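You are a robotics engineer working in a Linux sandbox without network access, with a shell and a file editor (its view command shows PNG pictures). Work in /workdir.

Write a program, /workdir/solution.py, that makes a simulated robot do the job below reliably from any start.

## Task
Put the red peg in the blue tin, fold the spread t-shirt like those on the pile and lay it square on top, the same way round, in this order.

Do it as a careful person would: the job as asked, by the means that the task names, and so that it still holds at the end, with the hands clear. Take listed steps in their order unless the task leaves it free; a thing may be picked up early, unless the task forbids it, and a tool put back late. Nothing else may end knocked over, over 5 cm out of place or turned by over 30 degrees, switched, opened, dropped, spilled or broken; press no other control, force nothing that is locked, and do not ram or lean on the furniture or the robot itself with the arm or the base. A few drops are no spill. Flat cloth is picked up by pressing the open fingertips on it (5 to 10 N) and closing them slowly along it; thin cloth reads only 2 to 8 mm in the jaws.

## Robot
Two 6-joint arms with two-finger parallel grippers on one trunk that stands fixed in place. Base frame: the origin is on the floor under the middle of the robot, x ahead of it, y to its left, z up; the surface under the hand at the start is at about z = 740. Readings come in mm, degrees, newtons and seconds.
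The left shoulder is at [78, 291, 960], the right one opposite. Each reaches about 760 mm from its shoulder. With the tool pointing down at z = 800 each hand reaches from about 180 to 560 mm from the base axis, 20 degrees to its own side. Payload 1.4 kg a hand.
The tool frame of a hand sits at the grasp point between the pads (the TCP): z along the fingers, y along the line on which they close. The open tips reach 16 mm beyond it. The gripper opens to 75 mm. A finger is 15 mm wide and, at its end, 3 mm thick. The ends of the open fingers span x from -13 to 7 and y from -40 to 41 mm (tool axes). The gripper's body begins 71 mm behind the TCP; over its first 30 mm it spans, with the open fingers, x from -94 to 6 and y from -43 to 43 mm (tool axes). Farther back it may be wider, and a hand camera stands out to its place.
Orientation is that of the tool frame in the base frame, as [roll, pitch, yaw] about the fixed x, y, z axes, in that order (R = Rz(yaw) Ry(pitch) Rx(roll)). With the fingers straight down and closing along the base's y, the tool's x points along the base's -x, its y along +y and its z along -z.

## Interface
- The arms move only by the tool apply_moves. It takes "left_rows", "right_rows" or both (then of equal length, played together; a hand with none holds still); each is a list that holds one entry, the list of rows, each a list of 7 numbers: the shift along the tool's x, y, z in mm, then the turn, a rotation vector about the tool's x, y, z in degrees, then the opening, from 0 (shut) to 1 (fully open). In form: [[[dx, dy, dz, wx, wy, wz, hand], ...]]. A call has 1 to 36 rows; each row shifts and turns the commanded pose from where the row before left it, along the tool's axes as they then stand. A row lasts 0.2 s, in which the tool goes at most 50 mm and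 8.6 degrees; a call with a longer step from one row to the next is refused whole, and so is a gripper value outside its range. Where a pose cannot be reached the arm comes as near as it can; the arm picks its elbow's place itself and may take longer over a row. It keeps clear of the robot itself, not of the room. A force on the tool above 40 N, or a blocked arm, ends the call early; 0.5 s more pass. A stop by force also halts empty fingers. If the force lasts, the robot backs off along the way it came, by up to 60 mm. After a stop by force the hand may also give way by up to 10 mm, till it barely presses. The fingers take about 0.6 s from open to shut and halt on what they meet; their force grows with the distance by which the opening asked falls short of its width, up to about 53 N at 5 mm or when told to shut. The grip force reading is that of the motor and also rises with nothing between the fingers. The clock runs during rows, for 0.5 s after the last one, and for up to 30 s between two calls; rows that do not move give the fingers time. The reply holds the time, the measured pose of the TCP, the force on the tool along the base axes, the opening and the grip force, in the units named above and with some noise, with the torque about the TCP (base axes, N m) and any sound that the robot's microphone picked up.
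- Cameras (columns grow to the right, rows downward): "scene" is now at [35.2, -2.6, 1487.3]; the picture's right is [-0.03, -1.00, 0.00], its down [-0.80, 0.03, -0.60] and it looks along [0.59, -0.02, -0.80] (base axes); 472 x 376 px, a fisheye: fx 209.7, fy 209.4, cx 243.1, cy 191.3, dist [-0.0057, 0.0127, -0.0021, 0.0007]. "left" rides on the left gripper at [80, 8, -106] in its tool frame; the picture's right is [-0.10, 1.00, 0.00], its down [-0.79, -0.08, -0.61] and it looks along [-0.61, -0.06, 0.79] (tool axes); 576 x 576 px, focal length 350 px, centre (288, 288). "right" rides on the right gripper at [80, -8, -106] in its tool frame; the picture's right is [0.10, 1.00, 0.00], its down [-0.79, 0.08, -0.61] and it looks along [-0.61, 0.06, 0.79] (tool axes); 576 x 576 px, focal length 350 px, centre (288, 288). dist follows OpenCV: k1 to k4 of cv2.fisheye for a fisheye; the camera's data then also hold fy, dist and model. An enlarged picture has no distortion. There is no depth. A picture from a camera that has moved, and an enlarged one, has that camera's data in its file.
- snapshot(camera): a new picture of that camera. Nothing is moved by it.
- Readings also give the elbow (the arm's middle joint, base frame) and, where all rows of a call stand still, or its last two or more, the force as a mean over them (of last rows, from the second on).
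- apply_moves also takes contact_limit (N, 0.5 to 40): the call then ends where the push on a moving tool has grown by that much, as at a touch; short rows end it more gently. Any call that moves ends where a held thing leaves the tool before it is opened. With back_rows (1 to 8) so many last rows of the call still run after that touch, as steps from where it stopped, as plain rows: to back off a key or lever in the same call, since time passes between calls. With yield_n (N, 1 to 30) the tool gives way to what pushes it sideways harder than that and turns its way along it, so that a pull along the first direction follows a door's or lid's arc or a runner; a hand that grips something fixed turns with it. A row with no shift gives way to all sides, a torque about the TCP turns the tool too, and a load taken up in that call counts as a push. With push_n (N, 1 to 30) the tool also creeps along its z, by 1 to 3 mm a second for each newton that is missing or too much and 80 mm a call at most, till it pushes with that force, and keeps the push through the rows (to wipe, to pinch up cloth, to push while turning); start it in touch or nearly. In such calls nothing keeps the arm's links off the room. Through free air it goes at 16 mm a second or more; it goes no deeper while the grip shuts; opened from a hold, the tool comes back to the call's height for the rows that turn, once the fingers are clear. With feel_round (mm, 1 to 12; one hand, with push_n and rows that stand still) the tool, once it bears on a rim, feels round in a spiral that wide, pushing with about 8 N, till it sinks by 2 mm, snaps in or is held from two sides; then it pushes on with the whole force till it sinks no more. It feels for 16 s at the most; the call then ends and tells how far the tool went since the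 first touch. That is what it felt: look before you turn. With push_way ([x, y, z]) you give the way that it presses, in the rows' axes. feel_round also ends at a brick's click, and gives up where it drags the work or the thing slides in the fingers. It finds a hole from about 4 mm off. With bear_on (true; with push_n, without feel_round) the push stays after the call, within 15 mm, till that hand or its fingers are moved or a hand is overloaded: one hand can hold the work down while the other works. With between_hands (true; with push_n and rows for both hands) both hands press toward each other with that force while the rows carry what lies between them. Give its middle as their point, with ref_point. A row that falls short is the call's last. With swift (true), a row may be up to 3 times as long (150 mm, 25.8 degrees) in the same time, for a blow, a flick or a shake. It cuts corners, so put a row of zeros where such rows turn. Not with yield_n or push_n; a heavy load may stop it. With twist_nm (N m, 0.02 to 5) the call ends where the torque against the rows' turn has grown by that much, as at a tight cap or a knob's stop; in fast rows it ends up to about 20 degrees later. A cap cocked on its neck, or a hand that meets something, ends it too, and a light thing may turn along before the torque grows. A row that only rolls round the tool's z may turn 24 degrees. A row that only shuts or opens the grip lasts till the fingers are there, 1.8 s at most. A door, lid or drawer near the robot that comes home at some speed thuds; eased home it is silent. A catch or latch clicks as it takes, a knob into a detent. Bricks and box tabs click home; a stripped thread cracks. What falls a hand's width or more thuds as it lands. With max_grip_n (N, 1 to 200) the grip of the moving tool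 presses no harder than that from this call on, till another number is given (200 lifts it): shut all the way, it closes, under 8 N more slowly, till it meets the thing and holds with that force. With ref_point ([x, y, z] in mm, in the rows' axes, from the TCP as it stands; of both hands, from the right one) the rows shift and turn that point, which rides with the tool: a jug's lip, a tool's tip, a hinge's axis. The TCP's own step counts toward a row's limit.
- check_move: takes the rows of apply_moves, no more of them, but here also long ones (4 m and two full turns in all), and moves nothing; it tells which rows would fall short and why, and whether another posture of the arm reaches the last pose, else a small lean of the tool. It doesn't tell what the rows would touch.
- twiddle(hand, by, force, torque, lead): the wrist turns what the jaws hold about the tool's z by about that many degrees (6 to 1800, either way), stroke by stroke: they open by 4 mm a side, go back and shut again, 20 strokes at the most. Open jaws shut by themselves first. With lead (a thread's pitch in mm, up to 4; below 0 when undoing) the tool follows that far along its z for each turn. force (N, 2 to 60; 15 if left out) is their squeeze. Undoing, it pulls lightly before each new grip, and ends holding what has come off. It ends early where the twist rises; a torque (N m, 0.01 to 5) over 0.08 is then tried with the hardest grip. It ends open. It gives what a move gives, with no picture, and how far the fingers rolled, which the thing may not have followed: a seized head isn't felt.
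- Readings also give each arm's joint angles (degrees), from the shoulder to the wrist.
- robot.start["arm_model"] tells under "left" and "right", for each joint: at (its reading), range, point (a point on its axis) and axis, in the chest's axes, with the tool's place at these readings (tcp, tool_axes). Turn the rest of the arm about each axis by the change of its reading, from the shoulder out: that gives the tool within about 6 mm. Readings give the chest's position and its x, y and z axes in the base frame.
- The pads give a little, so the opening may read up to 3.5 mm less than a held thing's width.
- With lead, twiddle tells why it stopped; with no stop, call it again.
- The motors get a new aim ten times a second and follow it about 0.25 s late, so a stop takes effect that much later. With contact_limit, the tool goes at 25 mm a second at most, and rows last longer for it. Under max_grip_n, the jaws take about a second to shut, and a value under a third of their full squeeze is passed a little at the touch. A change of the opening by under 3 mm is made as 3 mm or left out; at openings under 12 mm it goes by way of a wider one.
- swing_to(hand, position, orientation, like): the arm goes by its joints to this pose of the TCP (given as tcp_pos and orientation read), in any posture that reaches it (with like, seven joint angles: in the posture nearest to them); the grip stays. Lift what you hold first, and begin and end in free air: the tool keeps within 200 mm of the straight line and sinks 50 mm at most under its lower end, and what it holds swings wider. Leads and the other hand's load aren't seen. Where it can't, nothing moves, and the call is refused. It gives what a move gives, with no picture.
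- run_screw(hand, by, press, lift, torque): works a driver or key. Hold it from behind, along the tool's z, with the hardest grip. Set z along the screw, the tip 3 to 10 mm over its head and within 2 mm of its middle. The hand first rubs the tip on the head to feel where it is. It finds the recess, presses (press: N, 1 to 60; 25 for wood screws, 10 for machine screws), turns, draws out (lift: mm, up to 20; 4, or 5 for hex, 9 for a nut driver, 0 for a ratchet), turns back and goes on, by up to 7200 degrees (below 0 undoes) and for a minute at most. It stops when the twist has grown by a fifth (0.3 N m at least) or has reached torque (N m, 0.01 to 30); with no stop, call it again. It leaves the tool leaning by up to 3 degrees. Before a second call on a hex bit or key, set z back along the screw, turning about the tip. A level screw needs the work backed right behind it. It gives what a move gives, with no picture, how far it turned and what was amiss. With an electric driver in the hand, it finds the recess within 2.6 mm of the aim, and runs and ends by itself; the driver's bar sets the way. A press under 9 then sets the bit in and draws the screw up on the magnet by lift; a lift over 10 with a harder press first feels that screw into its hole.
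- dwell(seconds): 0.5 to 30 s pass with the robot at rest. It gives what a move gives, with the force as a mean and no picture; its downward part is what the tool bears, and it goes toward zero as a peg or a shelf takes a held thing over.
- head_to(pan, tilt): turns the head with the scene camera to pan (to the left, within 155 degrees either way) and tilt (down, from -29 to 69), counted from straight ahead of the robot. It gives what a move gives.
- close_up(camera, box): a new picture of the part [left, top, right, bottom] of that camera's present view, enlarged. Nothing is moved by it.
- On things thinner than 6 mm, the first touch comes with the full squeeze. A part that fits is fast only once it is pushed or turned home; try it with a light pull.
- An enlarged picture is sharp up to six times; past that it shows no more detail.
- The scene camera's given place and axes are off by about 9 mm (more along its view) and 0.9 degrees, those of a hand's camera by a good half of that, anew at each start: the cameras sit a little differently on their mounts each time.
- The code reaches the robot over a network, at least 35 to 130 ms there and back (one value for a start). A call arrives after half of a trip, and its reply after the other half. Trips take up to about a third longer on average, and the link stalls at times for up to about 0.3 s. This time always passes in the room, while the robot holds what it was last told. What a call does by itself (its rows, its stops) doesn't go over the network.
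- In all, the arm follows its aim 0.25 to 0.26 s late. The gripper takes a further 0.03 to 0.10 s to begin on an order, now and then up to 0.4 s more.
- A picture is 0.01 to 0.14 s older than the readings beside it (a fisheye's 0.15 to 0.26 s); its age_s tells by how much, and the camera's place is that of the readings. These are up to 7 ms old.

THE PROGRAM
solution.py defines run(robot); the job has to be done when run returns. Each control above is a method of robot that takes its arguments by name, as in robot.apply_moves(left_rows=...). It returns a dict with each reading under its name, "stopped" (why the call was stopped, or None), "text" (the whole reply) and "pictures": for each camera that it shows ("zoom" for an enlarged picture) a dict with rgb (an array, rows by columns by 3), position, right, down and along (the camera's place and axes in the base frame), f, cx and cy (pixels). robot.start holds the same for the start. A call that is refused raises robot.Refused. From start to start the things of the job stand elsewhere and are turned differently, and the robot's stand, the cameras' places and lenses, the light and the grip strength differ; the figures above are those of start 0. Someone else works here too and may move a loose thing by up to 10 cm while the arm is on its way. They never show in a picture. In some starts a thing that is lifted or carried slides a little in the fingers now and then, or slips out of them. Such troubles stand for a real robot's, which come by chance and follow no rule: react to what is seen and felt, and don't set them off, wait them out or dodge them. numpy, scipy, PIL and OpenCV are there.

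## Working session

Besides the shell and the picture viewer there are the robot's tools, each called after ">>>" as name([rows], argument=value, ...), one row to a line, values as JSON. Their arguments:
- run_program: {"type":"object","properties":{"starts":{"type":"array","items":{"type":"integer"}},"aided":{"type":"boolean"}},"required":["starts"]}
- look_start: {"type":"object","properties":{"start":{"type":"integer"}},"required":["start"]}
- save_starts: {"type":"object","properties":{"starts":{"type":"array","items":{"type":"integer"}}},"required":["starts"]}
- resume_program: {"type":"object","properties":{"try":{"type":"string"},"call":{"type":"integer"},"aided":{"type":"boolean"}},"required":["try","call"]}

Start 0 reads:
clock: 0.0
left_tcp_pos: [290.9, 166.7, 988.9]
left_orientation: [179.7, 0.4, 179.5]
left_contact_force: [0.6, 0.9, -0.2]
left_moment: [0.01, -0.03, 0.04]
left_finger_gap: 75.1
left_grip_force: 0.0
left_joint angles: [26.2, 7.1, 0.0, 94.9, 77.8, 90.5, 25.7]
left_elbow: [106.9, 277.0, 1222.0]
right_tcp_pos: [249.7, -106.5, 1013.2]
right_orientation: [179.4, -0.4, -179.5]
right_contact_force: [-0.1, 0.0, 0.4]
right_moment: [0.04, -0.01, -0.04]
right_finger_gap: 75.1
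right_grip_force: 0.0
right_joint angles: [39.3, 7.2, 0.0, 89.5, 83.3, 89.3, 38.8]
right_elbow: [101.0, -266.1, 1221.9]
chest position: [0.1, 0.2, 959.9]
chest axes: [[1.0, 0.0, 0.0], [0.0, 1.0, 0.0], [0.0, 0.0, 1.0]]
head pan, tilt: [-1.8, 53.5]
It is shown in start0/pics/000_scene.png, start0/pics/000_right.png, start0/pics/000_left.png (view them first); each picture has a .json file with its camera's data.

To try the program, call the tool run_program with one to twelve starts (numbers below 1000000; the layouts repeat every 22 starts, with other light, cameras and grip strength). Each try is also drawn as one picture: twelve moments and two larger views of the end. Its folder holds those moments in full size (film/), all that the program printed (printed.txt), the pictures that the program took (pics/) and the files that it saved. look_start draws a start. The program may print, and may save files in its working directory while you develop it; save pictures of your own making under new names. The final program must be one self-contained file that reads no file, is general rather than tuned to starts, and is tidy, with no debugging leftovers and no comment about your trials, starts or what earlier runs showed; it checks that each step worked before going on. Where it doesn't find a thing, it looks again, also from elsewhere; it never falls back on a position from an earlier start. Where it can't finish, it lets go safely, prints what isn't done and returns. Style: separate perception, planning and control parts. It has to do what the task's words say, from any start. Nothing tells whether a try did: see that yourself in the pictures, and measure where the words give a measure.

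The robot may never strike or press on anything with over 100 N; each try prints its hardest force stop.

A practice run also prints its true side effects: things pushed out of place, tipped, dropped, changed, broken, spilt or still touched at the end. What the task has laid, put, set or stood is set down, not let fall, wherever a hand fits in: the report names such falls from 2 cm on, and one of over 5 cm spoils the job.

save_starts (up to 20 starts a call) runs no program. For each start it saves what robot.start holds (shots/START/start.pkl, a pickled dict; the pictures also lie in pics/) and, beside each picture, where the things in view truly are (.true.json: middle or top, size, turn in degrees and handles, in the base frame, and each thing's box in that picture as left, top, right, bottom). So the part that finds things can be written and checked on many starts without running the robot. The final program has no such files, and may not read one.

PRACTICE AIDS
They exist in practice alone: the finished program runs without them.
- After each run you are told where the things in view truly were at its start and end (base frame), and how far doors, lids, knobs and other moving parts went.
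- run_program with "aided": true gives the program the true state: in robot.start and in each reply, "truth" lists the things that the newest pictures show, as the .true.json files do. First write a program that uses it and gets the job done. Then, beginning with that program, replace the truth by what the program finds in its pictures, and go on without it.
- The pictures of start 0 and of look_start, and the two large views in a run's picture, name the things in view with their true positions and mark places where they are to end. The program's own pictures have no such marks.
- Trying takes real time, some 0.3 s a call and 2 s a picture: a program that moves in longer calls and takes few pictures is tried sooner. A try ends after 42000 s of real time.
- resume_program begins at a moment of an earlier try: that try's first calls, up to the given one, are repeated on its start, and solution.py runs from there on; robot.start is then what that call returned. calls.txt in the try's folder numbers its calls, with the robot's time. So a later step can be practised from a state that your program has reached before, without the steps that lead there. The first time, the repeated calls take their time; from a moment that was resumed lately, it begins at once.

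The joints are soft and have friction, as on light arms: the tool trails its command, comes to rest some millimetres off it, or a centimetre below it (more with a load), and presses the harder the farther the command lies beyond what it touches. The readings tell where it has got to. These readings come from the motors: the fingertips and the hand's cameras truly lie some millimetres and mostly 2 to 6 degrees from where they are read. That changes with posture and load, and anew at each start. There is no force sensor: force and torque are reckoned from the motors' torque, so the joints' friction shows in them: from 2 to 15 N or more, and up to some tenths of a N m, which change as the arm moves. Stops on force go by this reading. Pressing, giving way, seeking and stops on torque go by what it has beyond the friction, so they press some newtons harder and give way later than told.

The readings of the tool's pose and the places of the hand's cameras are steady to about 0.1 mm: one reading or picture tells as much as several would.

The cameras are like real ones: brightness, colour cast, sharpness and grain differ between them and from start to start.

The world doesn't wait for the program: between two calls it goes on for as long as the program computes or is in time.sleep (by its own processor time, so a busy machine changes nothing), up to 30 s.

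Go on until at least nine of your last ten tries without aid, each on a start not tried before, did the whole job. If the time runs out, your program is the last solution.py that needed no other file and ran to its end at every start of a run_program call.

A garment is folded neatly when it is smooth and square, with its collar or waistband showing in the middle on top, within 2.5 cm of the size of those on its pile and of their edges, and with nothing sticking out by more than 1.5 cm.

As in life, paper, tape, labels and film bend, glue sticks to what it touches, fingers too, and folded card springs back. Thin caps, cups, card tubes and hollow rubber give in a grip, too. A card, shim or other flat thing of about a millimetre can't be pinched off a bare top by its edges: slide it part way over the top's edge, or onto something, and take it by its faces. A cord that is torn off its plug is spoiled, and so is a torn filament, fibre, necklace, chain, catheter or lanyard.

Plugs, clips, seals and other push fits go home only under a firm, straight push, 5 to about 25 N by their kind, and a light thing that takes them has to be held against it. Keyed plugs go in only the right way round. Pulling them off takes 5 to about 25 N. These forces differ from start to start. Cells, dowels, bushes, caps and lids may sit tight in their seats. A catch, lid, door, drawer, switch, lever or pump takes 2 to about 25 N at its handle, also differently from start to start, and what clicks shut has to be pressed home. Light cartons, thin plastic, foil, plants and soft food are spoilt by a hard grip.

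```bash
cd /workdir; ls -laR . | head -50; cat start0/pics/*.json; nproc; free -g; python3 -c "import numpy, scipy, cv2, PIL; print(numpy.__version__, scipy.__version__, cv2.__version__, PIL.__version__)"; python3 --version; pip list 2>/dev/null
```

```text
.:
total 16
drwxr-xr-x  4 agent agent 4096 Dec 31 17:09 .
drwxr-xr-x 22 root  root  4096 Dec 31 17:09 ..
drwxr-xr-x  2 agent agent 4096 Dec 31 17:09 pics
drwxr-xr-x  3 agent agent 4096 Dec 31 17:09 start0

./pics:
total 8
drwxr-xr-x 2 agent agent 4096 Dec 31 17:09 .
drwxr-xr-x 4 agent agent 4096 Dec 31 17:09 ..

./start0:
total 12
drwxr-xr-x 3 agent agent 4096 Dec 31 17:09 .
drwxr-xr-x 4 agent agent 4096 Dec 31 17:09 ..
drwxr-xr-x 2 agent agent 4096 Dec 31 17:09 pics

./start0/pics:
total 1024
drwxr-xr-x 2 agent agent   4096 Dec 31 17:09 .
drwxr-xr-x 3 agent agent   4096 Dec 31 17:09 ..
-rw-r--r-- 1 agent agent    195 Jan  1  1970 000_left.json
-rw-r--r-- 1 agent agent 345604 Jan  1  1970 000_left.png
-rw-r--r-- 1 agent agent    197 Jan  1  1970 000_right.json
-rw-r--r-- 1 agent agent 404203 Jan  1  1970 000_right.png
-rw-r--r-- 1 agent agent    272 Jan  1  1970 000_scene.json
-rw-r--r-- 1 agent agent 270952 Jan  1  1970 000_scene.png
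{"position": [211.1, 173.7, 1095.3], "right": [0.1052, 0.9944, 0.0076], "down": [0.7823, -0.0875, 0.6168], "along": [0.614, -0.059, -0.7871], "f": 349.7, "cx": 288.0, "cy": 288.0, "age_s": 0.033}{"position": [170.9, -115.8, 1118.7], "right": [-0.1069, 0.9942, 0.0121], "down": [0.7902, 0.0775, 0.6079], "along": [0.6035, 0.0745, -0.7939], "f": 349.7, "cx": 288.0, "cy": 288.0, "age_s": 0.038}{"position": [35.2, -2.6, 1487.3], "right": [-0.0322, -0.9995, 0.0], "down": [-0.8032, 0.0259, -0.5952], "along": [0.5949, -0.0192, -0.8036], "f": 209.7, "cx": 243.1, "cy": 191.3, "fy": 209.4, "dist": [-0.0057, 0.0127, -0.0021, 0.0007], "model": "fisheye", "age_s": 0.193}2
               total        used        free      shared  buff/cache   available
Mem:               3           0           3           0           0           3
Swap:              0           0           0
2.3.5 1.16.1 4.12.0 12.3.0
Python 3.13.15
```

View /workdir/start0/pics/000_scene.png

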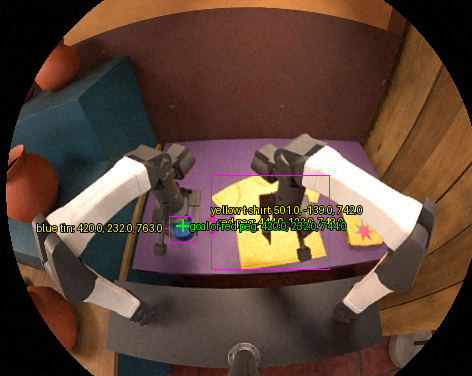

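View /workdir/start0/pics/000_right.png

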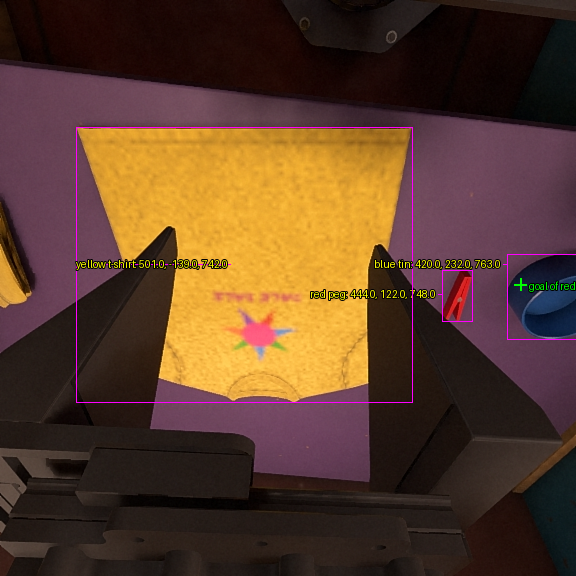

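View /workdir/start0/pics/000_left.png

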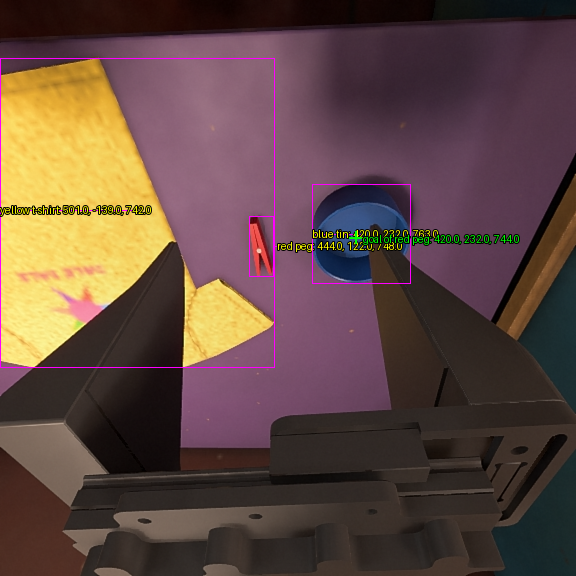

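>>> save_starts(starts=[0,1,2,3,4,5,6,7,8,9,10,11,12,13,14,15,16,17,18,19])

```text
shots/0: start.pkl, pics/000_scene.true.json, pics/000_right.true.json, pics/000_left.true.json
shots/1: start.pkl, pics/000_scene.true.json, pics/000_right.true.json, pics/000_left.true.json
shots/2: start.pkl, pics/000_scene.true.json, pics/000_right.true.json, pics/000_left.true.json
shots/3: start.pkl, pics/000_scene.true.json, pics/000_right.true.json, pics/000_left.true.json
shots/4: start.pkl, pics/000_scene.true.json, pics/000_right.true.json, pics/000_left.true.json
shots/5: start.pkl, pics/000_scene.true.json, pics/000_right.true.json, pics/000_left.true.json
shots/6: start.pkl, pics/000_scene.true.json, pics/000_right.true.json, pics/000_left.true.json
shots/7: start.pkl, pics/000_scene.true.json, pics/000_right.true.json, pics/000_left.true.json
shots/8: start.pkl, pics/000_scene.true.json, pics/000_right.true.json, pics/000_left.true.json
shots/9: start.pkl, pics/000_scene.true.json, pics/000_right.true.json, pics/000_left.true.json
shots/10: start.pkl, pics/000_scene.true.json, pics/000_right.true.json, pics/000_left.true.json
shots/11: start.pkl, pics/000_scene.true.json, pics/000_right.true.json, pics/000_left.true.json
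shots/12: start.pkl, pics/000_scene.true.json, pics/000_right.true.json, pics/000_left.true.json
shots/13: start.pkl, pics/000_scene.true.json, pics/000_right.true.json, pics/000_left.true.json
shots/14: start.pkl, pics/000_scene.true.json, pics/000_right.true.json, pics/000_left.true.json
shots/15: start.pkl, pics/000_scene.true.json, pics/000_right.true.json, pics/000_left.true.json
shots/16: start.pkl, pics/000_scene.true.json, pics/000_right.true.json, pics/000_left.true.json
shots/17: start.pkl, pics/000_scene.true.json, pics/000_right.true.json, pics/000_left.true.json
shots/18: start.pkl, pics/000_scene.true.json, pics/000_right.true.json, pics/000_left.true.json
shots/19: start.pkl, pics/000_scene.true.json, pics/000_right.true.json, pics/000_left.true.json
```

>>> look_start(start=1)

```text
clock: 0.0
left_tcp_pos: [259.7, 77.1, 990.9]
left_orientation: [-179.5, -0.2, 179.4]
left_contact_force: [0.4, -0.1, -0.4]
left_moment: [-0.02, 0.01, -0.02]
left_finger_gap: 75.0
left_grip_force: 0.1
left_joint angles: [42.3, 12.7, 0.0, 88.0, 79.2, 89.5, 41.7]
left_elbow: [117.8, 248.1, 1218.1]
right_tcp_pos: [359.3, -162.0, 951.1]
right_orientation: [179.4, 0.0, -179.5]
right_contact_force: [-0.2, 0.4, -0.4]
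right_moment: [0.0, 0.0, 0.0]
right_finger_gap: 75.0
right_grip_force: 0.0
right_joint angles: [21.7, 21.6, 0.0, 85.3, 72.9, 89.5, 21.2]
right_elbow: [169.1, -256.9, 1204.8]
chest position: [-0.0, -0.0, 960.2]
chest axes: [[1.0, 0.0, 0.0], [0.0, 1.0, 0.0], [0.0, 0.0, 1.0]]
head pan, tilt: [11.5, 68.8]
pictures: runs/002_start1/pics/000_scene.png, runs/002_start1/pics/000_right.png, runs/002_start1/pics/000_left.png
```

```bash
cd /workdir; ls shots/0 shots/0/pics; cat shots/0/pics/*.true.json; echo; python3 -c "
import pickle
d=pickle.load(open('shots/0/start.pkl','rb'))
for k,v in d.items():
    if k=='pictures':
        for c,p in v.items(): print(c,{a:(b.shape if a=='rgb' else b) for a,b in p.items()})
    else: print(k,repr(v))
"
```

```text
shots/0:
pics
start.pkl

shots/0/pics:
000_left.json
000_left.png
000_left.true.json
000_right.json
000_right.png
000_right.true.json
000_scene.json
000_scene.png
000_scene.true.json
{"time_s": 0.0, "things": [{"name": "red peg", "centre": [444.0, 122.0, 748.0], "size": [72.0, 18.0, 16.0], "yaw": 6.0, "tilt": 0, "foot_top_z": [740.0, 756.0], "box": [249, 216, 273, 276]}, {"name": "blue tin inside", "top": [420.0, 232.0, 744.0], "size": [84.0, 84.0], "yaw": -24.0}, {"name": "yellow t-shirt", "centre": [501.0, -139.0, 742.0], "corners": [[589.0, 124.0, 743.0], [253.0, 2.0, 742.0], [288.0, -329.0, 742.0], [642.0, -378.0, 743.0]], "top_z": 748.0, "own_corners": [[253.0, 2.0, 742.0], [288.0, -329.0, 742.0], [642.0, -378.0, 743.0], [589.0, 124.0, 743.0]], "lies_open": 1.0, "neck": [703.0, -118.0, 742.0], "box": [0, 58, 274, 367]}, {"name": "blue tin", "centre": [420.0, 232.0, 763.0], "size": [100.0, 100.0, 45.0], "yaw": -114.0, "tilt": 0, "foot_top_z": [740.0, 785.0], "box": [312, 184, 410, 283]}]}{"time_s": 0.0, "things": [{"name":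 "red peg", "centre": [444.0, 122.0, 748.0], "size": [72.0, 18.0, 16.0], "yaw": 6.0, "tilt": 0, "foot_top_z": [740.0, 756.0], "box": [442, 270, 472, 321]}, {"name": "blue tin inside", "top": [420.0, 232.0, 744.0], "size": [84.0, 84.0], "yaw": -24.0}, {"name": "yellow t-shirt", "centre": [501.0, -139.0, 742.0], "corners": [[589.0, 124.0, 743.0], [253.0, 2.0, 742.0], [288.0, -329.0, 742.0], [642.0, -378.0, 743.0]], "top_z": 748.0, "own_corners": [[253.0, 2.0, 742.0], [288.0, -329.0, 742.0], [642.0, -378.0, 743.0], [589.0, 124.0, 743.0]], "lies_open": 1.0, "neck": [703.0, -118.0, 742.0], "box": [76, 127, 412, 402]}, {"name": "blue tin", "centre": [420.0, 232.0, 763.0], "size": [100.0, 100.0, 45.0], "yaw": -114.0, "tilt": 0, "foot_top_z": [740.0, 785.0], "box": [507, 254, 576, 339]}]}{"time_s": 0.0, "things": [{"name": "red peg", "centre": [444.0, 122.0, 748.0], "size": [72.0, 18.0, 16.0], "yaw": 6.0, "tilt": 0, "foot_top_z": [740.0, 756.0], "box": [209, 217, 214, 233]}, {"name": "blue tin inside", "top": [420.0, 232.0, 744.0], "size": [84.0, 84.0], "yaw": -24.0}, {"name": "yellow t-shirt", "centre": [501.0, -139.0, 742.0], "corners": [[589.0, 124.0, 743.0], [253.0, 2.0, 742.0], [288.0, -329.0, 742.0], [642.0, -378.0, 743.0]], "top_z": 748.0, "own_corners": [[253.0, 2.0, 742.0], [288.0, -329.0, 742.0], [642.0, -378.0, 743.0], [589.0, 124.0, 743.0]], "lies_open": 1.0, "neck": [703.0, -118.0, 742.0], "box": [211, 175, 329, 269]}, {"name": "blue tin", "centre": [420.0, 232.0, 763.0], "size": [100.0, 100.0, 45.0], "yaw": -114.0, "tilt": 0, "foot_top_z": [740.0, 785.0], "box": [169, 216, 195, 242]}]}
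stopped None
text 'clock: 0.0\nleft_tcp_pos: [290.9, 166.7, 988.9]\nleft_orientation: [179.7, 0.4, 179.5]\nleft_contact_force: [0.6, 0.9, -0.2]\nleft_moment: [0.01, -0.03, 0.04]\nleft_finger_gap: 75.1\nleft_grip_force: 0.0\nleft_joint angles: [26.2, 7.1, 0.0, 94.9, 77.8, 90.5, 25.7]\nleft_elbow: [106.9, 277.0, 1222.0]\nright_tcp_pos: [249.7, -106.5, 1013.2]\nright_orientation: [179.4, -0.4, -179.5]\nright_contact_force: [-0.1, 0.0, 0.4]\nright_moment: [0.04, -0.01, -0.04]\nright_finger_gap: 75.1\nright_grip_force: 0.0\nright_joint angles: [39.3, 7.2, 0.0, 89.5, 83.3, 89.3, 38.8]\nright_elbow: [101.0, -266.1, 1221.9]\nchest position: [0.1, 0.2, 959.9]\nchest axes: [[1.0, 0.0, 0.0], [0.0, 1.0, 0.0], [0.0, 0.0, 1.0]]\nhead pan, tilt: [-1.8, 53.5]'
clock 0.0
left_tcp_pos [290.9, 166.7, 988.9]
left_orientation [179.7, 0.4, 179.5]
left_contact_force [0.6, 0.9, -0.2]
left_moment [0.01, -0.03, 0.04]
left_finger_gap 75.1
left_grip_force 0.0
left_joint angles [26.2, 7.1, 0.0, 94.9, 77.8, 90.5, 25.7]
left_elbow [106.9, 277.0, 1222.0]
right_tcp_pos [249.7, -106.5, 1013.2]
right_orientation [179.4, -0.4, -179.5]
right_contact_force [-0.1, 0.0, 0.4]
right_moment [0.04, -0.01, -0.04]
right_finger_gap 75.1
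right_grip_force 0.0
right_joint angles [39.3, 7.2, 0.0, 89.5, 83.3, 89.3, 38.8]
right_elbow [101.0, -266.1, 1221.9]
chest position [0.1, 0.2, 959.9]
chest axes [[1.0, 0.0, 0.0], [0.0, 1.0, 0.0], [0.0, 0.0, 1.0]]
head pan, tilt [-1.8, 53.5]
scene {'position': array([  35.2,   -2.6, 1487.3]), 'right': array([-0.0322, -0.9995,  0.    ]), 'down': array([-0.8032,  0.0259, -0.5952]), 'along': array([ 0.5949, -0.0192, -0.8036]), 'f': 209.7, 'cx': 243.1, 'cy': 191.3, 'fy': 209.4, 'dist': array([-0.0057,  0.0127, -0.0021,  0.0007]), 'model': 'fisheye', 'age_s': 0.193, 'rgb': (376, 472, 3)}
right {'position': array([ 170.9, -115.8, 1118.7]), 'right': array([-0.1069,  0.9942,  0.0121]), 'down': array([0.7902, 0.0775, 0.6079]), 'along': array([ 0.6035,  0.0745, -0.7939]), 'f': 349.7, 'cx': 288.0, 'cy': 288.0, 'age_s': 0.038, 'rgb': (576, 576, 3)}
left {'position': array([ 211.1,  173.7, 1095.3]), 'right': array([0.1052, 0.9944, 0.0076]), 'down': array([ 0.7823, -0.0875,  0.6168]), 'along': array([ 0.614 , -0.059 , -0.7871]), 'f': 349.7, 'cx': 288.0, 'cy': 288.0, 'age_s': 0.033, 'rgb': (576, 576, 3)}
arm_model {'left': {'at': [26.18, 7.14, 0.0, 94.86, 77.81, 90.45, 25.73], 'range': [[-148.0, 173.0], [-88.0, 118.0], [0.0, 0.0], [2.0, 175.0], [-88.0, 88.0], [2.0, 178.0], [-118.0, 118.0]], 'point': [[60.0, 300.0, -40.9], [77.9, 291.2, 0.0], [77.9, 291.2, 0.0], [107.4, 276.7, 262.0], [333.6, 165.5, 269.7], [369.3, 147.9, 195.9], [334.1, 165.6, 160.4]], 'axis': [[0.0, 0.0, -1.0], [0.4412, 0.8974, 0.0], [0.0, 0.0, 0.0], [0.4412, 0.8974, 0.0], [0.4412, 0.8974, 0.0], [0.8974, -0.4412, 0.0035], [-0.0066, -0.0056, 1.0]], 'slides': [False, False, False, False, False, False, False], 'tcp': [291.0, 166.6, 29.1], 'tool_axes': [[-0.9999, 0.0079, -0.0066], [0.0079, 1.0, 0.0056], [0.0066, 0.0056, -1.0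]]}, 'right': {'at': [39.3, 7.18, 0.0, 89.47, 83.26, 89.32, 38.79], 'range': [[-148.0, 173.0], [-88.0, 118.0], [0.0, 0.0], [2.0, 175.0], [-88.0, 88.0], [2.0, 178.0], [-118.0, 118.0]], 'point': [[60.0, -300.0, -40.9], [75.5, -287.3, 0.0], [75.5, -287.3, 0.0], [101.0, -266.4, 261.9], [294.7, -107.9, 293.1], [325.4, -82.8, 219.2], [294.6, -107.5, 183.8]], 'axis': [[0.0, 0.0, 1.0], [-0.6334, 0.7738, 0.0], [0.0, 0.0, 0.0], [-0.6334, 0.7738, 0.0], [-0.6334, 0.7738, 0.0], [-0.7738, -0.6334, -0.0015], [-0.0063, 0.0101, -0.9999]], 'slides': [False, False, False, False, False, False, False], 'tcp': [249.7, -106.5, 53.1], 'tool_axes': [[-0.9999, -0.009, 0.0062], [-0.0089, 0.9999, 0.0101], [-0.0063, 0.0101, -0.9999]]}}
```

```bash
cd /workdir; mkdir -p dev view; cat > dev/mont.py <<'E'
import sys,pickle,numpy as np,cv2
def mont(ims,cols,path,scale=1.0):
    ims=[cv2.resize(i,None,fx=scale,fy=scale,interpolation=cv2.INTER_AREA if scale<1 else cv2.INTER_CUBIC) for i in ims]
    h=max(i.shape[0] for i in ims);w=max(i.shape[1] for i in ims)
    rows=(len(ims)+cols-1)//cols
    M=np.zeros((rows*h,cols*w,3),np.uint8)
    for k,i in enumerate(ims):
        M[k//cols*h:k//cols*h+i.shape[0],k%cols*w:k%cols*w+i.shape[1]]=i
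    cv2.imwrite(path,M[...,::-1])
if __name__=='__main__':
    for cam in ['scene']:
        for a in (0,10):
            ims=[]
            for s in range(a,a+10):
                d=pickle.load(open(f'shots/{s}/start.pkl','rb'))
                im=d['pictures'][cam]['rgb'].copy()
                cv2.putText(im,str(s),(5,25),0,0.9,(255,255,255),2)
                ims.append(im)
            mont(ims,4,f'view/{cam}_{a}.png')
E
python3 dev/mont.py
```

```text
(no output)
```

View /workdir/view/scene_0.png

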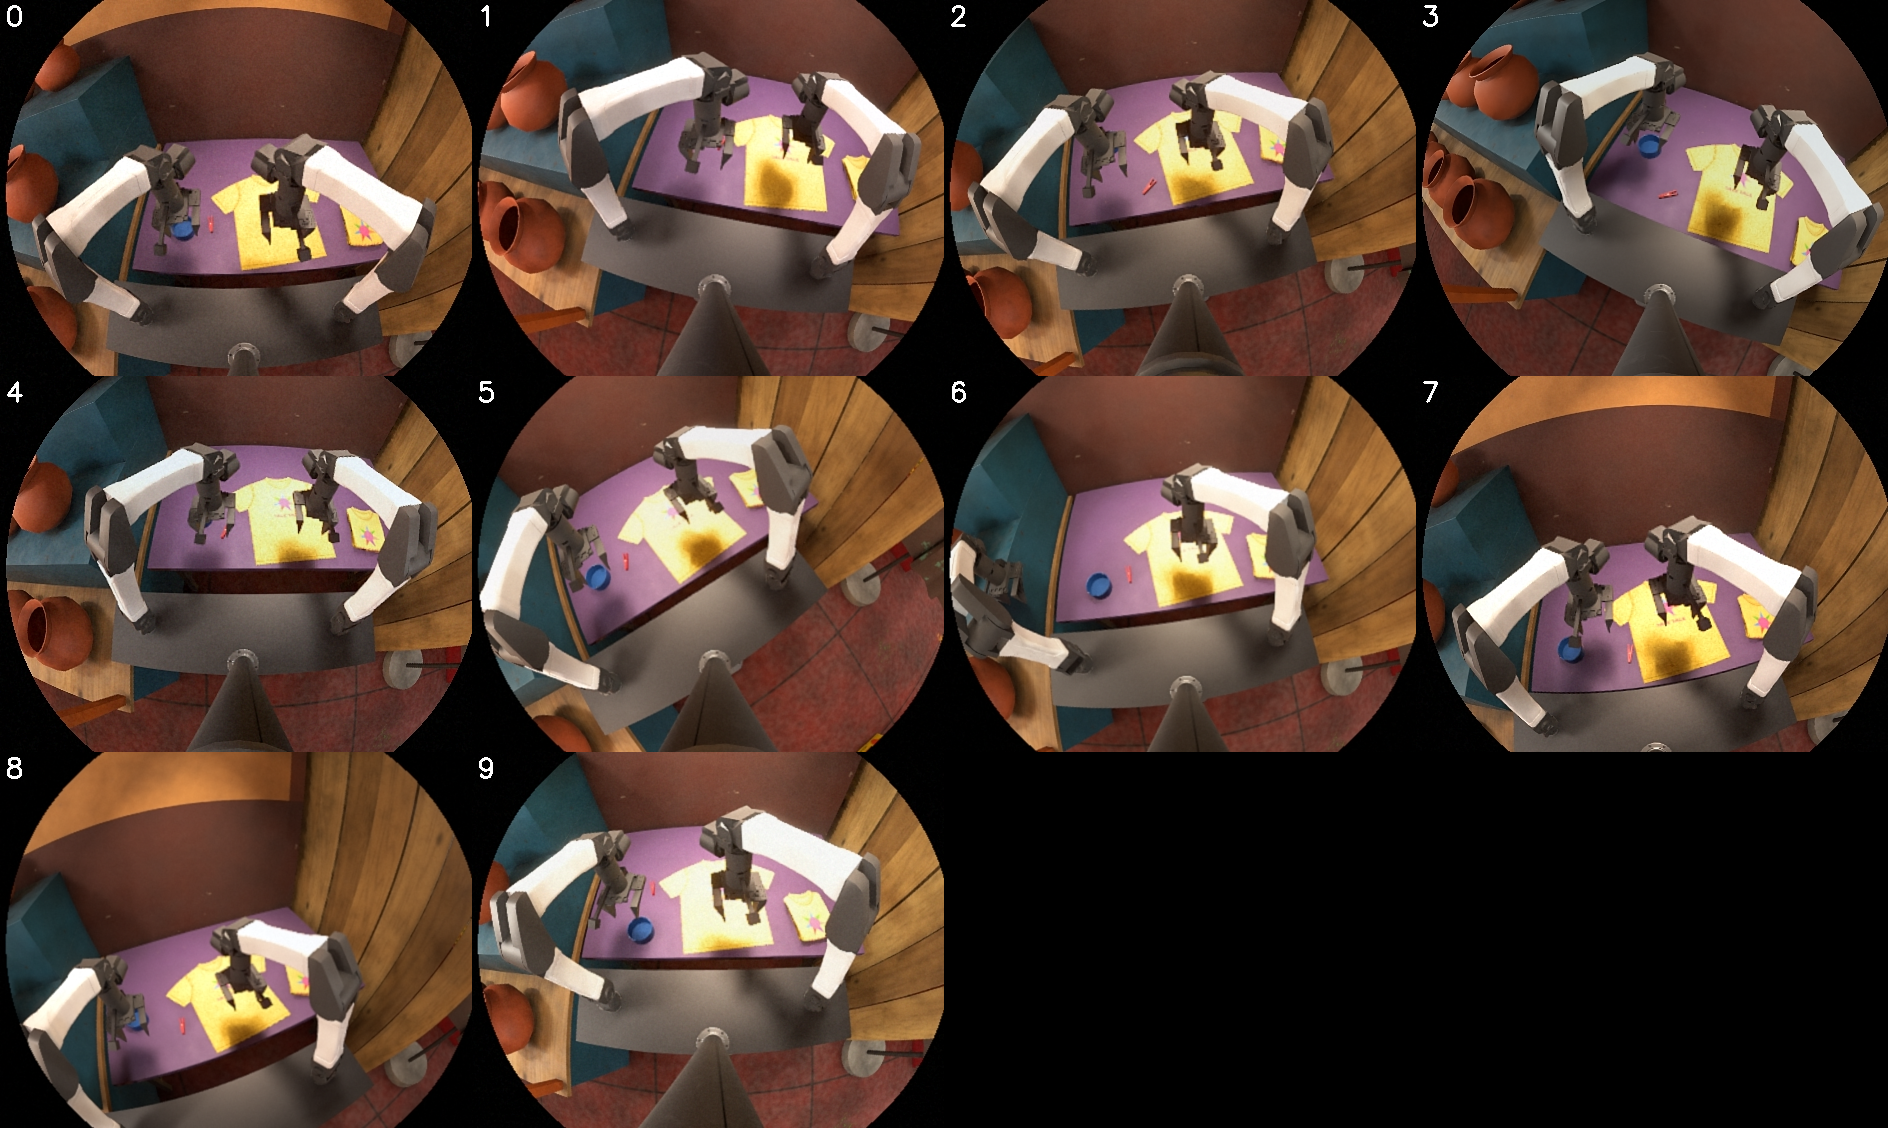

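View /workdir/view/scene_10.png

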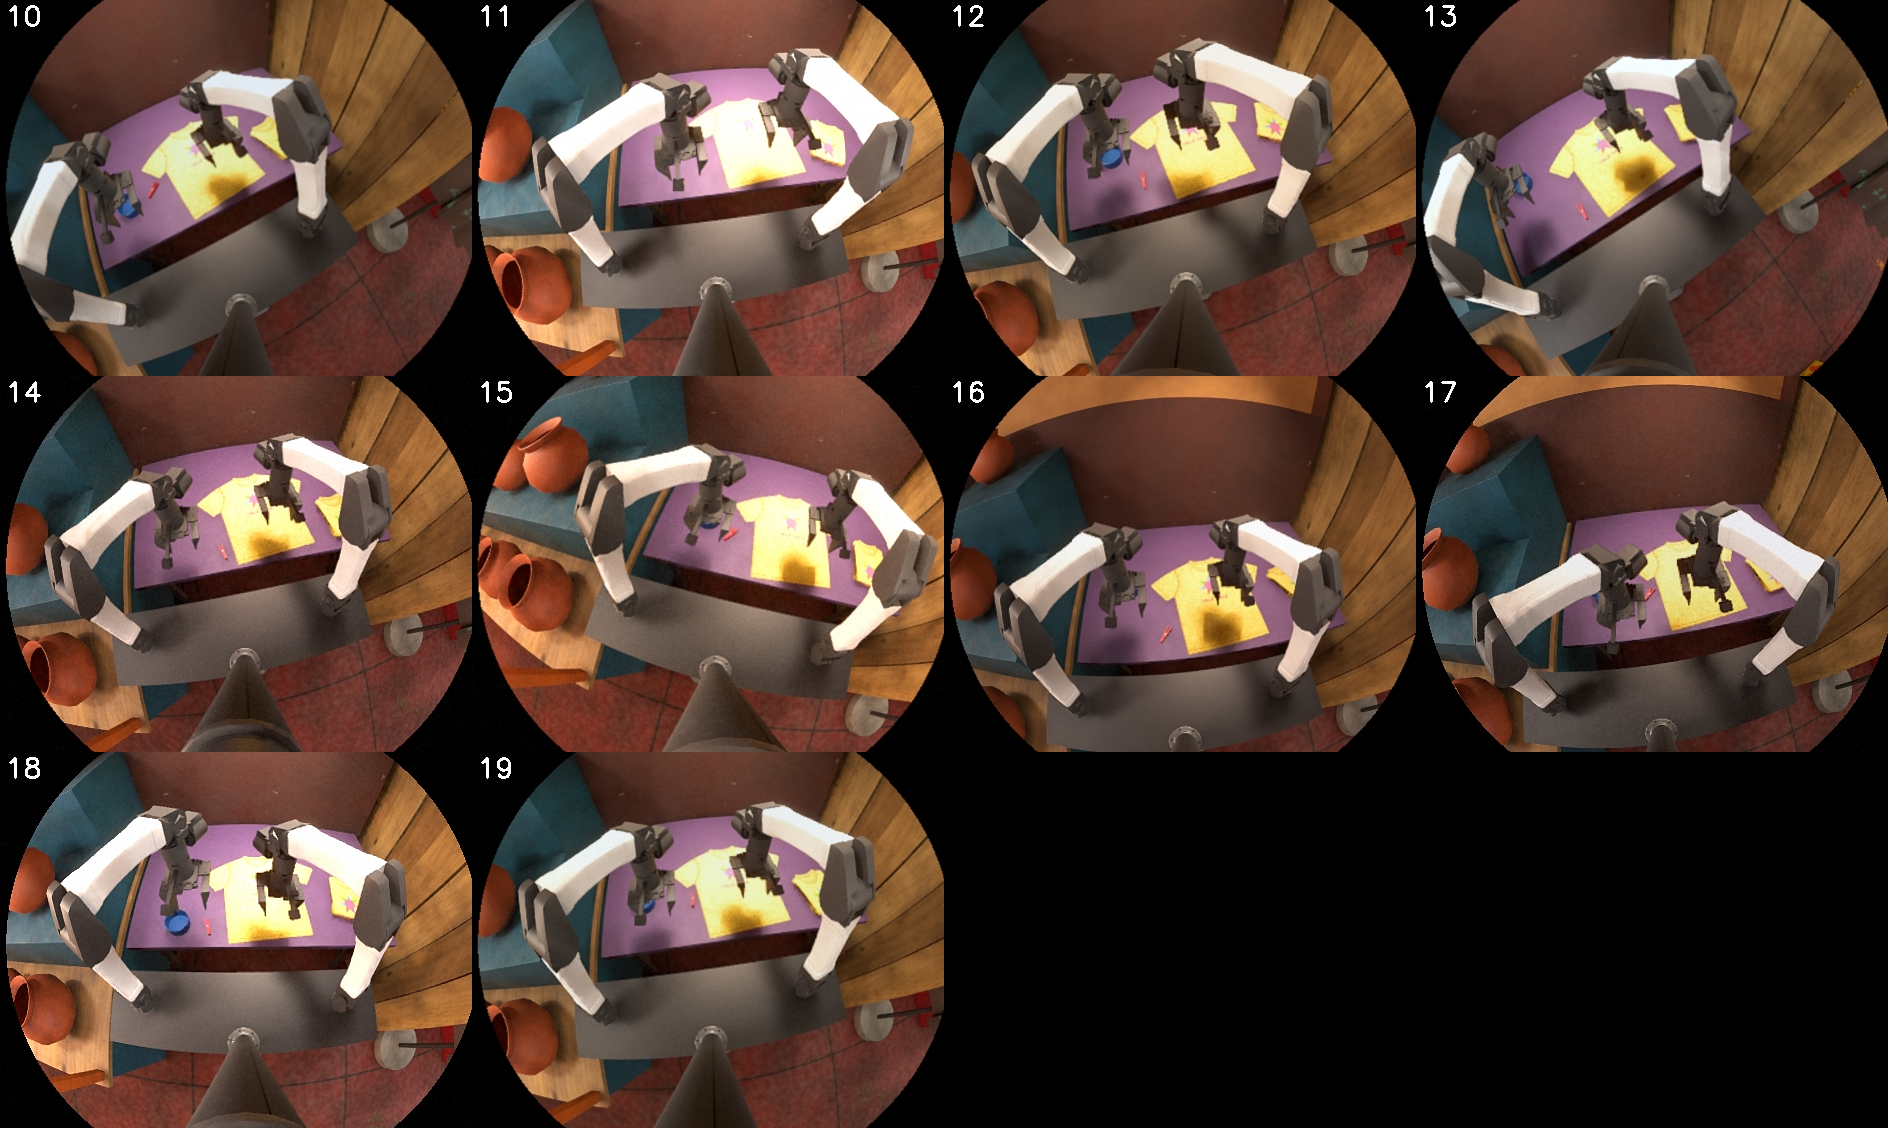

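```bash
cd /workdir; python3 -c "
import json,pickle,numpy as np
for s in range(20):
    T={}
    for c in ['scene','left','right']:
        for t in json.load(open(f'shots/{s}/pics/000_{c}.true.json'))['things']: T[t['name']]=t
    d=pickle.load(open(f'shots/{s}/start.pkl','rb'))
    sh=T['yellow t-shirt']; oc=np.array(sh['own_corners'])
    hem=oc[0]-oc[1]; mid=(oc[0]+oc[1])/2; ax=np.array(sh['neck'])-mid
    print(s,'peg',T.get('red peg',{}).get('centre'),T.get('red peg',{}).get('yaw'),'tin',T.get('blue tin',{}).get('centre'),'sh',sh['centre'],'neck',sh['neck'],'W %.0f L %.0f span %.0f yaw %.1f'%(np.linalg.norm(hem),np.linalg.norm(ax),np.linalg.norm(oc[2]-oc[3]),np.degrees(np.arctan2(ax[1],ax[0]))), [k for k in T if k not in ('red peg','blue tin','blue tin inside','yellow t-shirt')], d['chest position'])
"
```

```text
0 peg [444.0, 122.0, 748.0] 6.0 tin [420.0, 232.0, 763.0] sh [501.0, -139.0, 742.0] neck [703.0, -118.0, 742.0] W 333 L 435 span 505 yaw 6.0 [] [0.1, 0.2, 959.9]
1 peg [498.0, 79.0, 748.0] -12.0 tin [555.0, 174.0, 763.0] sh [501.0, -189.0, 742.0] neck [703.0, -168.0, 742.0] W 333 L 435 span 505 yaw 6.0 ['folded yellow t-shirt'] [-0.0, -0.0, 960.2]
2 peg [343.0, 83.0, 748.0] -46.0 tin [581.0, 235.0, 763.0] sh [501.0, -139.0, 742.0] neck [703.0, -118.0, 742.0] W 333 L 435 span 505 yaw 6.0 [] [-0.1, -0.1, 960.0]
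3 peg [303.0, 119.0, 748.0] -51.0 tin [471.0, 271.0, 763.0] sh [451.0, -139.0, 742.0] neck [653.0, -118.0, 742.0] W 333 L 435 span 505 yaw 6.0 [] [-0.1, 0.1, 959.9]
4 peg [450.0, 71.0, 748.0] -23.0 tin [514.0, 177.0, 763.0] sh [551.0, -189.0, 742.0] neck [753.0, -168.0, 742.0] W 333 L 435 span 505 yaw 6.0 ['folded yellow t-shirt'] [-0.4, -0.1, 959.9]
5 peg [451.0, 90.0, 748.0] -19.0 tin [450.0, 221.0, 763.0] sh [501.0, -189.0, 742.0] neck [703.0, -168.0, 742.0] W 333 L 435 span 505 yaw 6.0 ['folded yellow t-shirt'] [0.2, 0.1, 960.0]
6 peg [404.0, 158.0, 748.0] 6.0 tin [362.0, 278.0, 763.0] sh [501.0, -89.0, 742.0] neck [703.0, -68.0, 742.0] W 333 L 435 span 505 yaw 6.0 ['medium clay pot', 'folded yellow t-shirt'] [-0.0, 0.0, 960.0]
7 peg [321.0, 37.0, 748.0] -10.0 tin [350.0, 261.0, 763.0] sh [451.0, -139.0, 742.0] neck [653.0, -118.0, 742.0] W 333 L 435 span 505 yaw 6.0 [] [-0.1, -0.1, 960.0]
8 peg [457.0, 43.0, 748.0] -9.0 tin [542.0, 226.0, 763.0] sh [551.0, -189.0, 742.0] neck [753.0, -168.0, 742.0] W 333 L 435 span 505 yaw 6.0 ['folded yellow t-shirt'] [-0.0, 0.1, 960.2]
9 peg [550.0, 253.0, 748.0] 13.0 tin [340.0, 268.0, 763.0] sh [501.0, -39.0, 742.0] neck [703.0, -18.0, 742.0] W 333 L 435 span 505 yaw 6.0 ['folded yellow t-shirt'] [0.1, 0.2, 960.0]
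10 peg [503.0, 110.0, 748.0] -48.0 tin [481.0, 226.0, 763.0] sh [551.0, -139.0, 742.0] neck [753.0, -118.0, 742.0] W 333 L 435 span 505 yaw 6.0 ['folded yellow t-shirt'] [-0.1, -0.1, 960.1]
11 peg [443.0, -4.0, 748.0] 4.0 tin [513.0, 126.0, 763.0] sh [551.0, -239.0, 742.0] neck [753.0, -218.0, 742.0] W 333 L 435 span 505 yaw 6.0 ['folded yellow t-shirt'] [0.2, -0.1, 960.2]
12 peg [360.0, 55.0, 748.0] -1.0 tin [499.0, 167.0, 763.0] sh [501.0, -189.0, 742.0] neck [703.0, -168.0, 742.0] W 333 L 435 span 505 yaw 6.0 [] [0.2, -0.0, 960.1]
13 peg [329.0, 74.0, 748.0] 1.0 tin [595.0, 268.0, 763.0] sh [501.0, -139.0, 742.0] neck [703.0, -118.0, 742.0] W 333 L 435 span 505 yaw 6.0 ['folded yellow t-shirt'] [-0.1, -0.1, 959.9]
14 peg [369.0, 2.0, 748.0] 13.0 tin [546.0, 196.0, 763.0] sh [551.0, -189.0, 742.0] neck [753.0, -168.0, 742.0] W 333 L 435 span 505 yaw 6.0 ['folded yellow t-shirt'] [-0.1, -0.0, 959.9]
15 peg [462.0, 66.0, 748.0] -31.0 tin [515.0, 171.0, 763.0] sh [551.0, -189.0, 742.0] neck [753.0, -168.0, 742.0] W 333 L 435 span 505 yaw 6.0 ['folded yellow t-shirt'] [0.1, 0.0, 959.9]
16 peg [341.0, 29.0, 748.0] -34.0 tin [567.0, 178.0, 763.0] sh [501.0, -189.0, 742.0] neck [703.0, -168.0, 742.0] W 333 L 435 span 505 yaw 6.0 [] [0.2, 0.0, 959.9]
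17 peg [473.0, -33.0, 748.0] -41.0 tin [501.0, 151.0, 763.0] sh [551.0, -239.0, 742.0] neck [753.0, -218.0, 742.0] W 333 L 435 span 505 yaw 6.0 [] [0.0, 0.1, 960.0]
18 peg [373.0, 135.0, 748.0] 14.0 tin [386.0, 256.0, 763.0] sh [551.0, -89.0, 742.0] neck [753.0, -68.0, 742.0] W 333 L 435 span 505 yaw 6.0 [] [-0.2, -0.1, 960.2]
19 peg [480.0, -3.0, 748.0] -6.0 tin [497.0, 200.0, 763.0] sh [551.0, -189.0, 742.0] neck [753.0, -168.0, 742.0] W 333 L 435 span 505 yaw 6.0 ['folded yellow t-shirt'] [0.0, 0.0, 959.9]
```

```bash
cd /workdir; python3 -c "
import json,pickle,numpy as np
for s in range(20):
    T={}
    for c in ['scene','left','right']:
        for t in json.load(open(f'shots/{s}/pics/000_{c}.true.json'))['things']: T[t['name']]=t
    print(s,T['yellow t-shirt']['centre'],T.get('folded yellow t-shirt'))
"
cat > /tmp/m.py <<'E'
import sys; sys.path.insert(0,'dev')
from mont import *
ims=[]
for s in (1,4,9,11,14,15):
    d=pickle.load(open(f'shots/{s}/start.pkl','rb'))
    ims.append(d['pictures']['right']['rgb'])
mont(ims,3,'view/r.png')
E
python3 /tmp/m.py
```

```text
0 [501.0, -139.0, 742.0] None
1 [501.0, -189.0, 742.0] {'name': 'folded yellow t-shirt', 'centre': [471.0, -564.0, 771.0], 'size': [189.0, 229.0, 21.0], 'yaw': -74.0, 'tilt': 0, 'foot_top_z': [761.0, 782.0]}
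2 [501.0, -139.0, 742.0] None
3 [451.0, -139.0, 742.0] None
4 [551.0, -189.0, 742.0] {'name': 'folded yellow t-shirt', 'centre': [485.0, -568.0, 750.0], 'size': [189.0, 229.0, 21.0], 'yaw': -96.0, 'tilt': 0, 'foot_top_z': [738.0, 762.0], 'box': [0, 176, 51, 323]}
5 [501.0, -189.0, 742.0] {'name': 'folded yellow t-shirt', 'centre': [470.0, -571.0, 750.0], 'size': [189.0, 229.0, 21.0], 'yaw': -105.0, 'tilt': 0, 'foot_top_z': [738.0, 762.0], 'box': [0, 225, 20, 318]}
6 [501.0, -89.0, 742.0] {'name': 'folded yellow t-shirt', 'centre': [406.0, -441.0, 750.0], 'size': [189.0, 229.0, 21.0], 'yaw': -100.0, 'tilt': 0, 'foot_top_z': [738.0, 762.0], 'box': [0, 132, 50, 312]}
7 [451.0, -139.0, 742.0] None
8 [551.0, -189.0, 742.0] {'name': 'folded yellow t-shirt', 'centre': [481.0, -547.0, 750.0], 'size': [189.0, 229.0, 21.0], 'yaw': -116.0, 'tilt': 0, 'foot_top_z': [738.0, 762.0], 'box': [0, 179, 5, 212]}
9 [501.0, -39.0, 742.0] {'name': 'folded yellow t-shirt', 'centre': [420.0, -395.0, 750.0], 'size': [189.0, 229.0, 21.0], 'yaw': -80.0, 'tilt': 0, 'foot_top_z': [738.0, 762.0], 'box': [0, 118, 84, 306]}
10 [551.0, -139.0, 742.0] {'name': 'folded yellow t-shirt', 'centre': [486.0, -479.0, 750.0], 'size': [189.0, 229.0, 21.0], 'yaw': -77.0, 'tilt': 0, 'foot_top_z': [738.0, 762.0], 'box': [0, 129, 82, 301]}
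11 [551.0, -239.0, 742.0] {'name': 'folded yellow t-shirt', 'centre': [469.0, -583.0, 771.0], 'size': [189.0, 229.0, 21.0], 'yaw': -112.0, 'tilt': 0, 'foot_top_z': [761.0, 782.0], 'box': [0, 175, 46, 328]}
12 [501.0, -189.0, 742.0] None
13 [501.0, -139.0, 742.0] {'name': 'folded yellow t-shirt', 'centre': [446.0, -529.0, 750.0], 'size': [189.0, 229.0, 21.0], 'yaw': -107.0, 'tilt': 0, 'foot_top_z': [738.0, 762.0], 'box': [0, 199, 12, 295]}
14 [551.0, -189.0, 742.0] {'name': 'folded yellow t-shirt', 'centre': [461.0, -546.0, 750.0], 'size': [189.0, 229.0, 21.0], 'yaw': -86.0, 'tilt': 0, 'foot_top_z': [738.0, 762.0], 'box': [0, 202, 47, 311]}
15 [551.0, -189.0, 742.0] {'name': 'folded yellow t-shirt', 'centre': [504.0, -591.0, 750.0], 'size': [189.0, 229.0, 21.0], 'yaw': -94.0, 'tilt': 0, 'foot_top_z': [738.0, 762.0], 'box': [0, 265, 16, 309]}
16 [501.0, -189.0, 742.0] None
17 [551.0, -239.0, 742.0] None
18 [551.0, -89.0, 742.0] None
19 [551.0, -189.0, 742.0] {'name': 'folded yellow t-shirt', 'centre': [468.0, -549.0, 750.0], 'size': [189.0, 229.0, 21.0], 'yaw': -76.0, 'tilt': 0, 'foot_top_z': [738.0, 762.0], 'box': [0, 221, 40, 298]}
```

View /workdir/view/r.png

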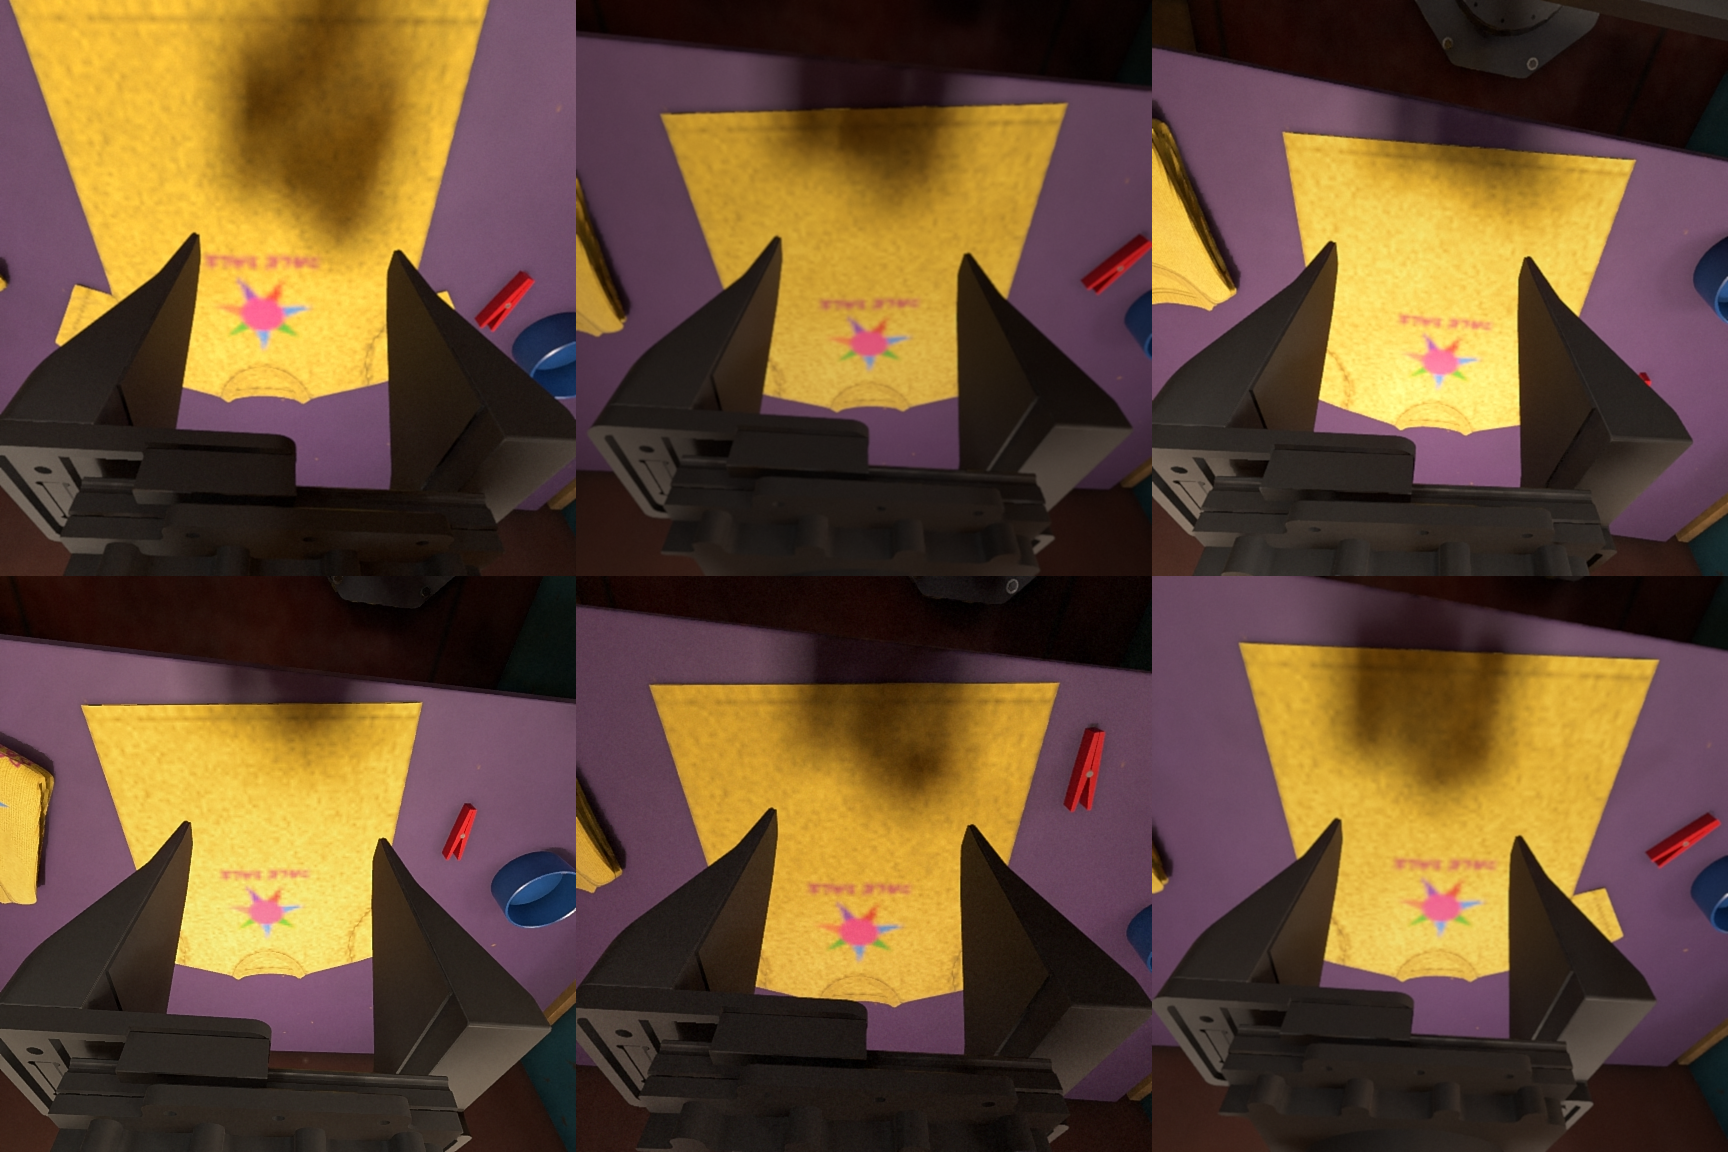

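```bash
cd /workdir; cat > solution.py <<'E'
import os, time, numpy as np
from scipy.spatial.transform import Rotation as Rot
def pose(r,h): return np.array(r[h+'_tcp_pos']), Rot.from_euler('xyz',r[h+'_orientation'],degrees=True)
def rows(p0,R0,p1,R1,n,g=1):
    out=[];rv=(R0.inv()*R1).as_rotvec(degrees=True)/n;R=R0
    for i in range(n):
        out.append([*R.inv().apply((p1-p0)/n),*rv,g]);R=R*Rot.from_rotvec(rv,degrees=True)
    return [[list(map(float,r)) for r in out]]
def run(robot):
    print(os.getcwd(), os.listdir('.'), [a for a in dir(robot) if not a.startswith('_')])
    r=robot.start
    print(r.get('truth'))
    t=time.time()
    r=robot.head_to(pan=-15,tilt=58); print(r['text'], r.keys(), r['pictures'].keys(), time.time()-t)
    D=Rot.from_euler('xyz',[180,0,180],degrees=True)
    pl,Rl=pose(r,'left');pr,Rr=pose(r,'right')
    t=time.time()
    r=robot.apply_moves(left_rows=rows(pl,Rl,np.array([300,330,1000.]),D,12),right_rows=rows(pr,Rr,np.array([300,-420,1000.]),D,12))
    print(r['text'], r['pictures'].keys(), time.time()-t)
    t=time.time()
    r=robot.snapshot(camera='scene'); print(r['text'], time.time()-t)
    r=robot.snapshot(camera='right')
    r=robot.close_up(camera='right',box=[100,100,400,400]); print(r['text'],{k:v for k,v in r['pictures']['zoom'].items() if k!='rgb'},r['pictures']['zoom']['rgb'].shape)
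    r=robot.close_up(camera='scene',box=[130,100,330,270]); print(r['text'],{k:v for k,v in r['pictures']['zoom'].items() if k!='rgb'},r['pictures']['zoom']['rgb'].shape)
    r=robot.close_up(camera='scene',box=[190,130,260,200]); print(r['text'],{k:v for k,v in r['pictures']['zoom'].items() if k!='rgb'},r['pictures']['zoom']['rgb'].shape)
    t=time.time()
    r=robot.check_move(right_rows=[[[-400,0,200,0,0,0,1]]]); print(r, time.time()-t)
    r=robot.apply_moves(right_rows=[[[0,0,0,0,0,0,1]]]); print(r['text'])
    r=robot.apply_moves(right_rows=[[[0,0,0,0,0,0,1]]]); print(r['text'])
    r=robot.dwell(seconds=2); print(r['text'])
E
```

```text
(no output)
```

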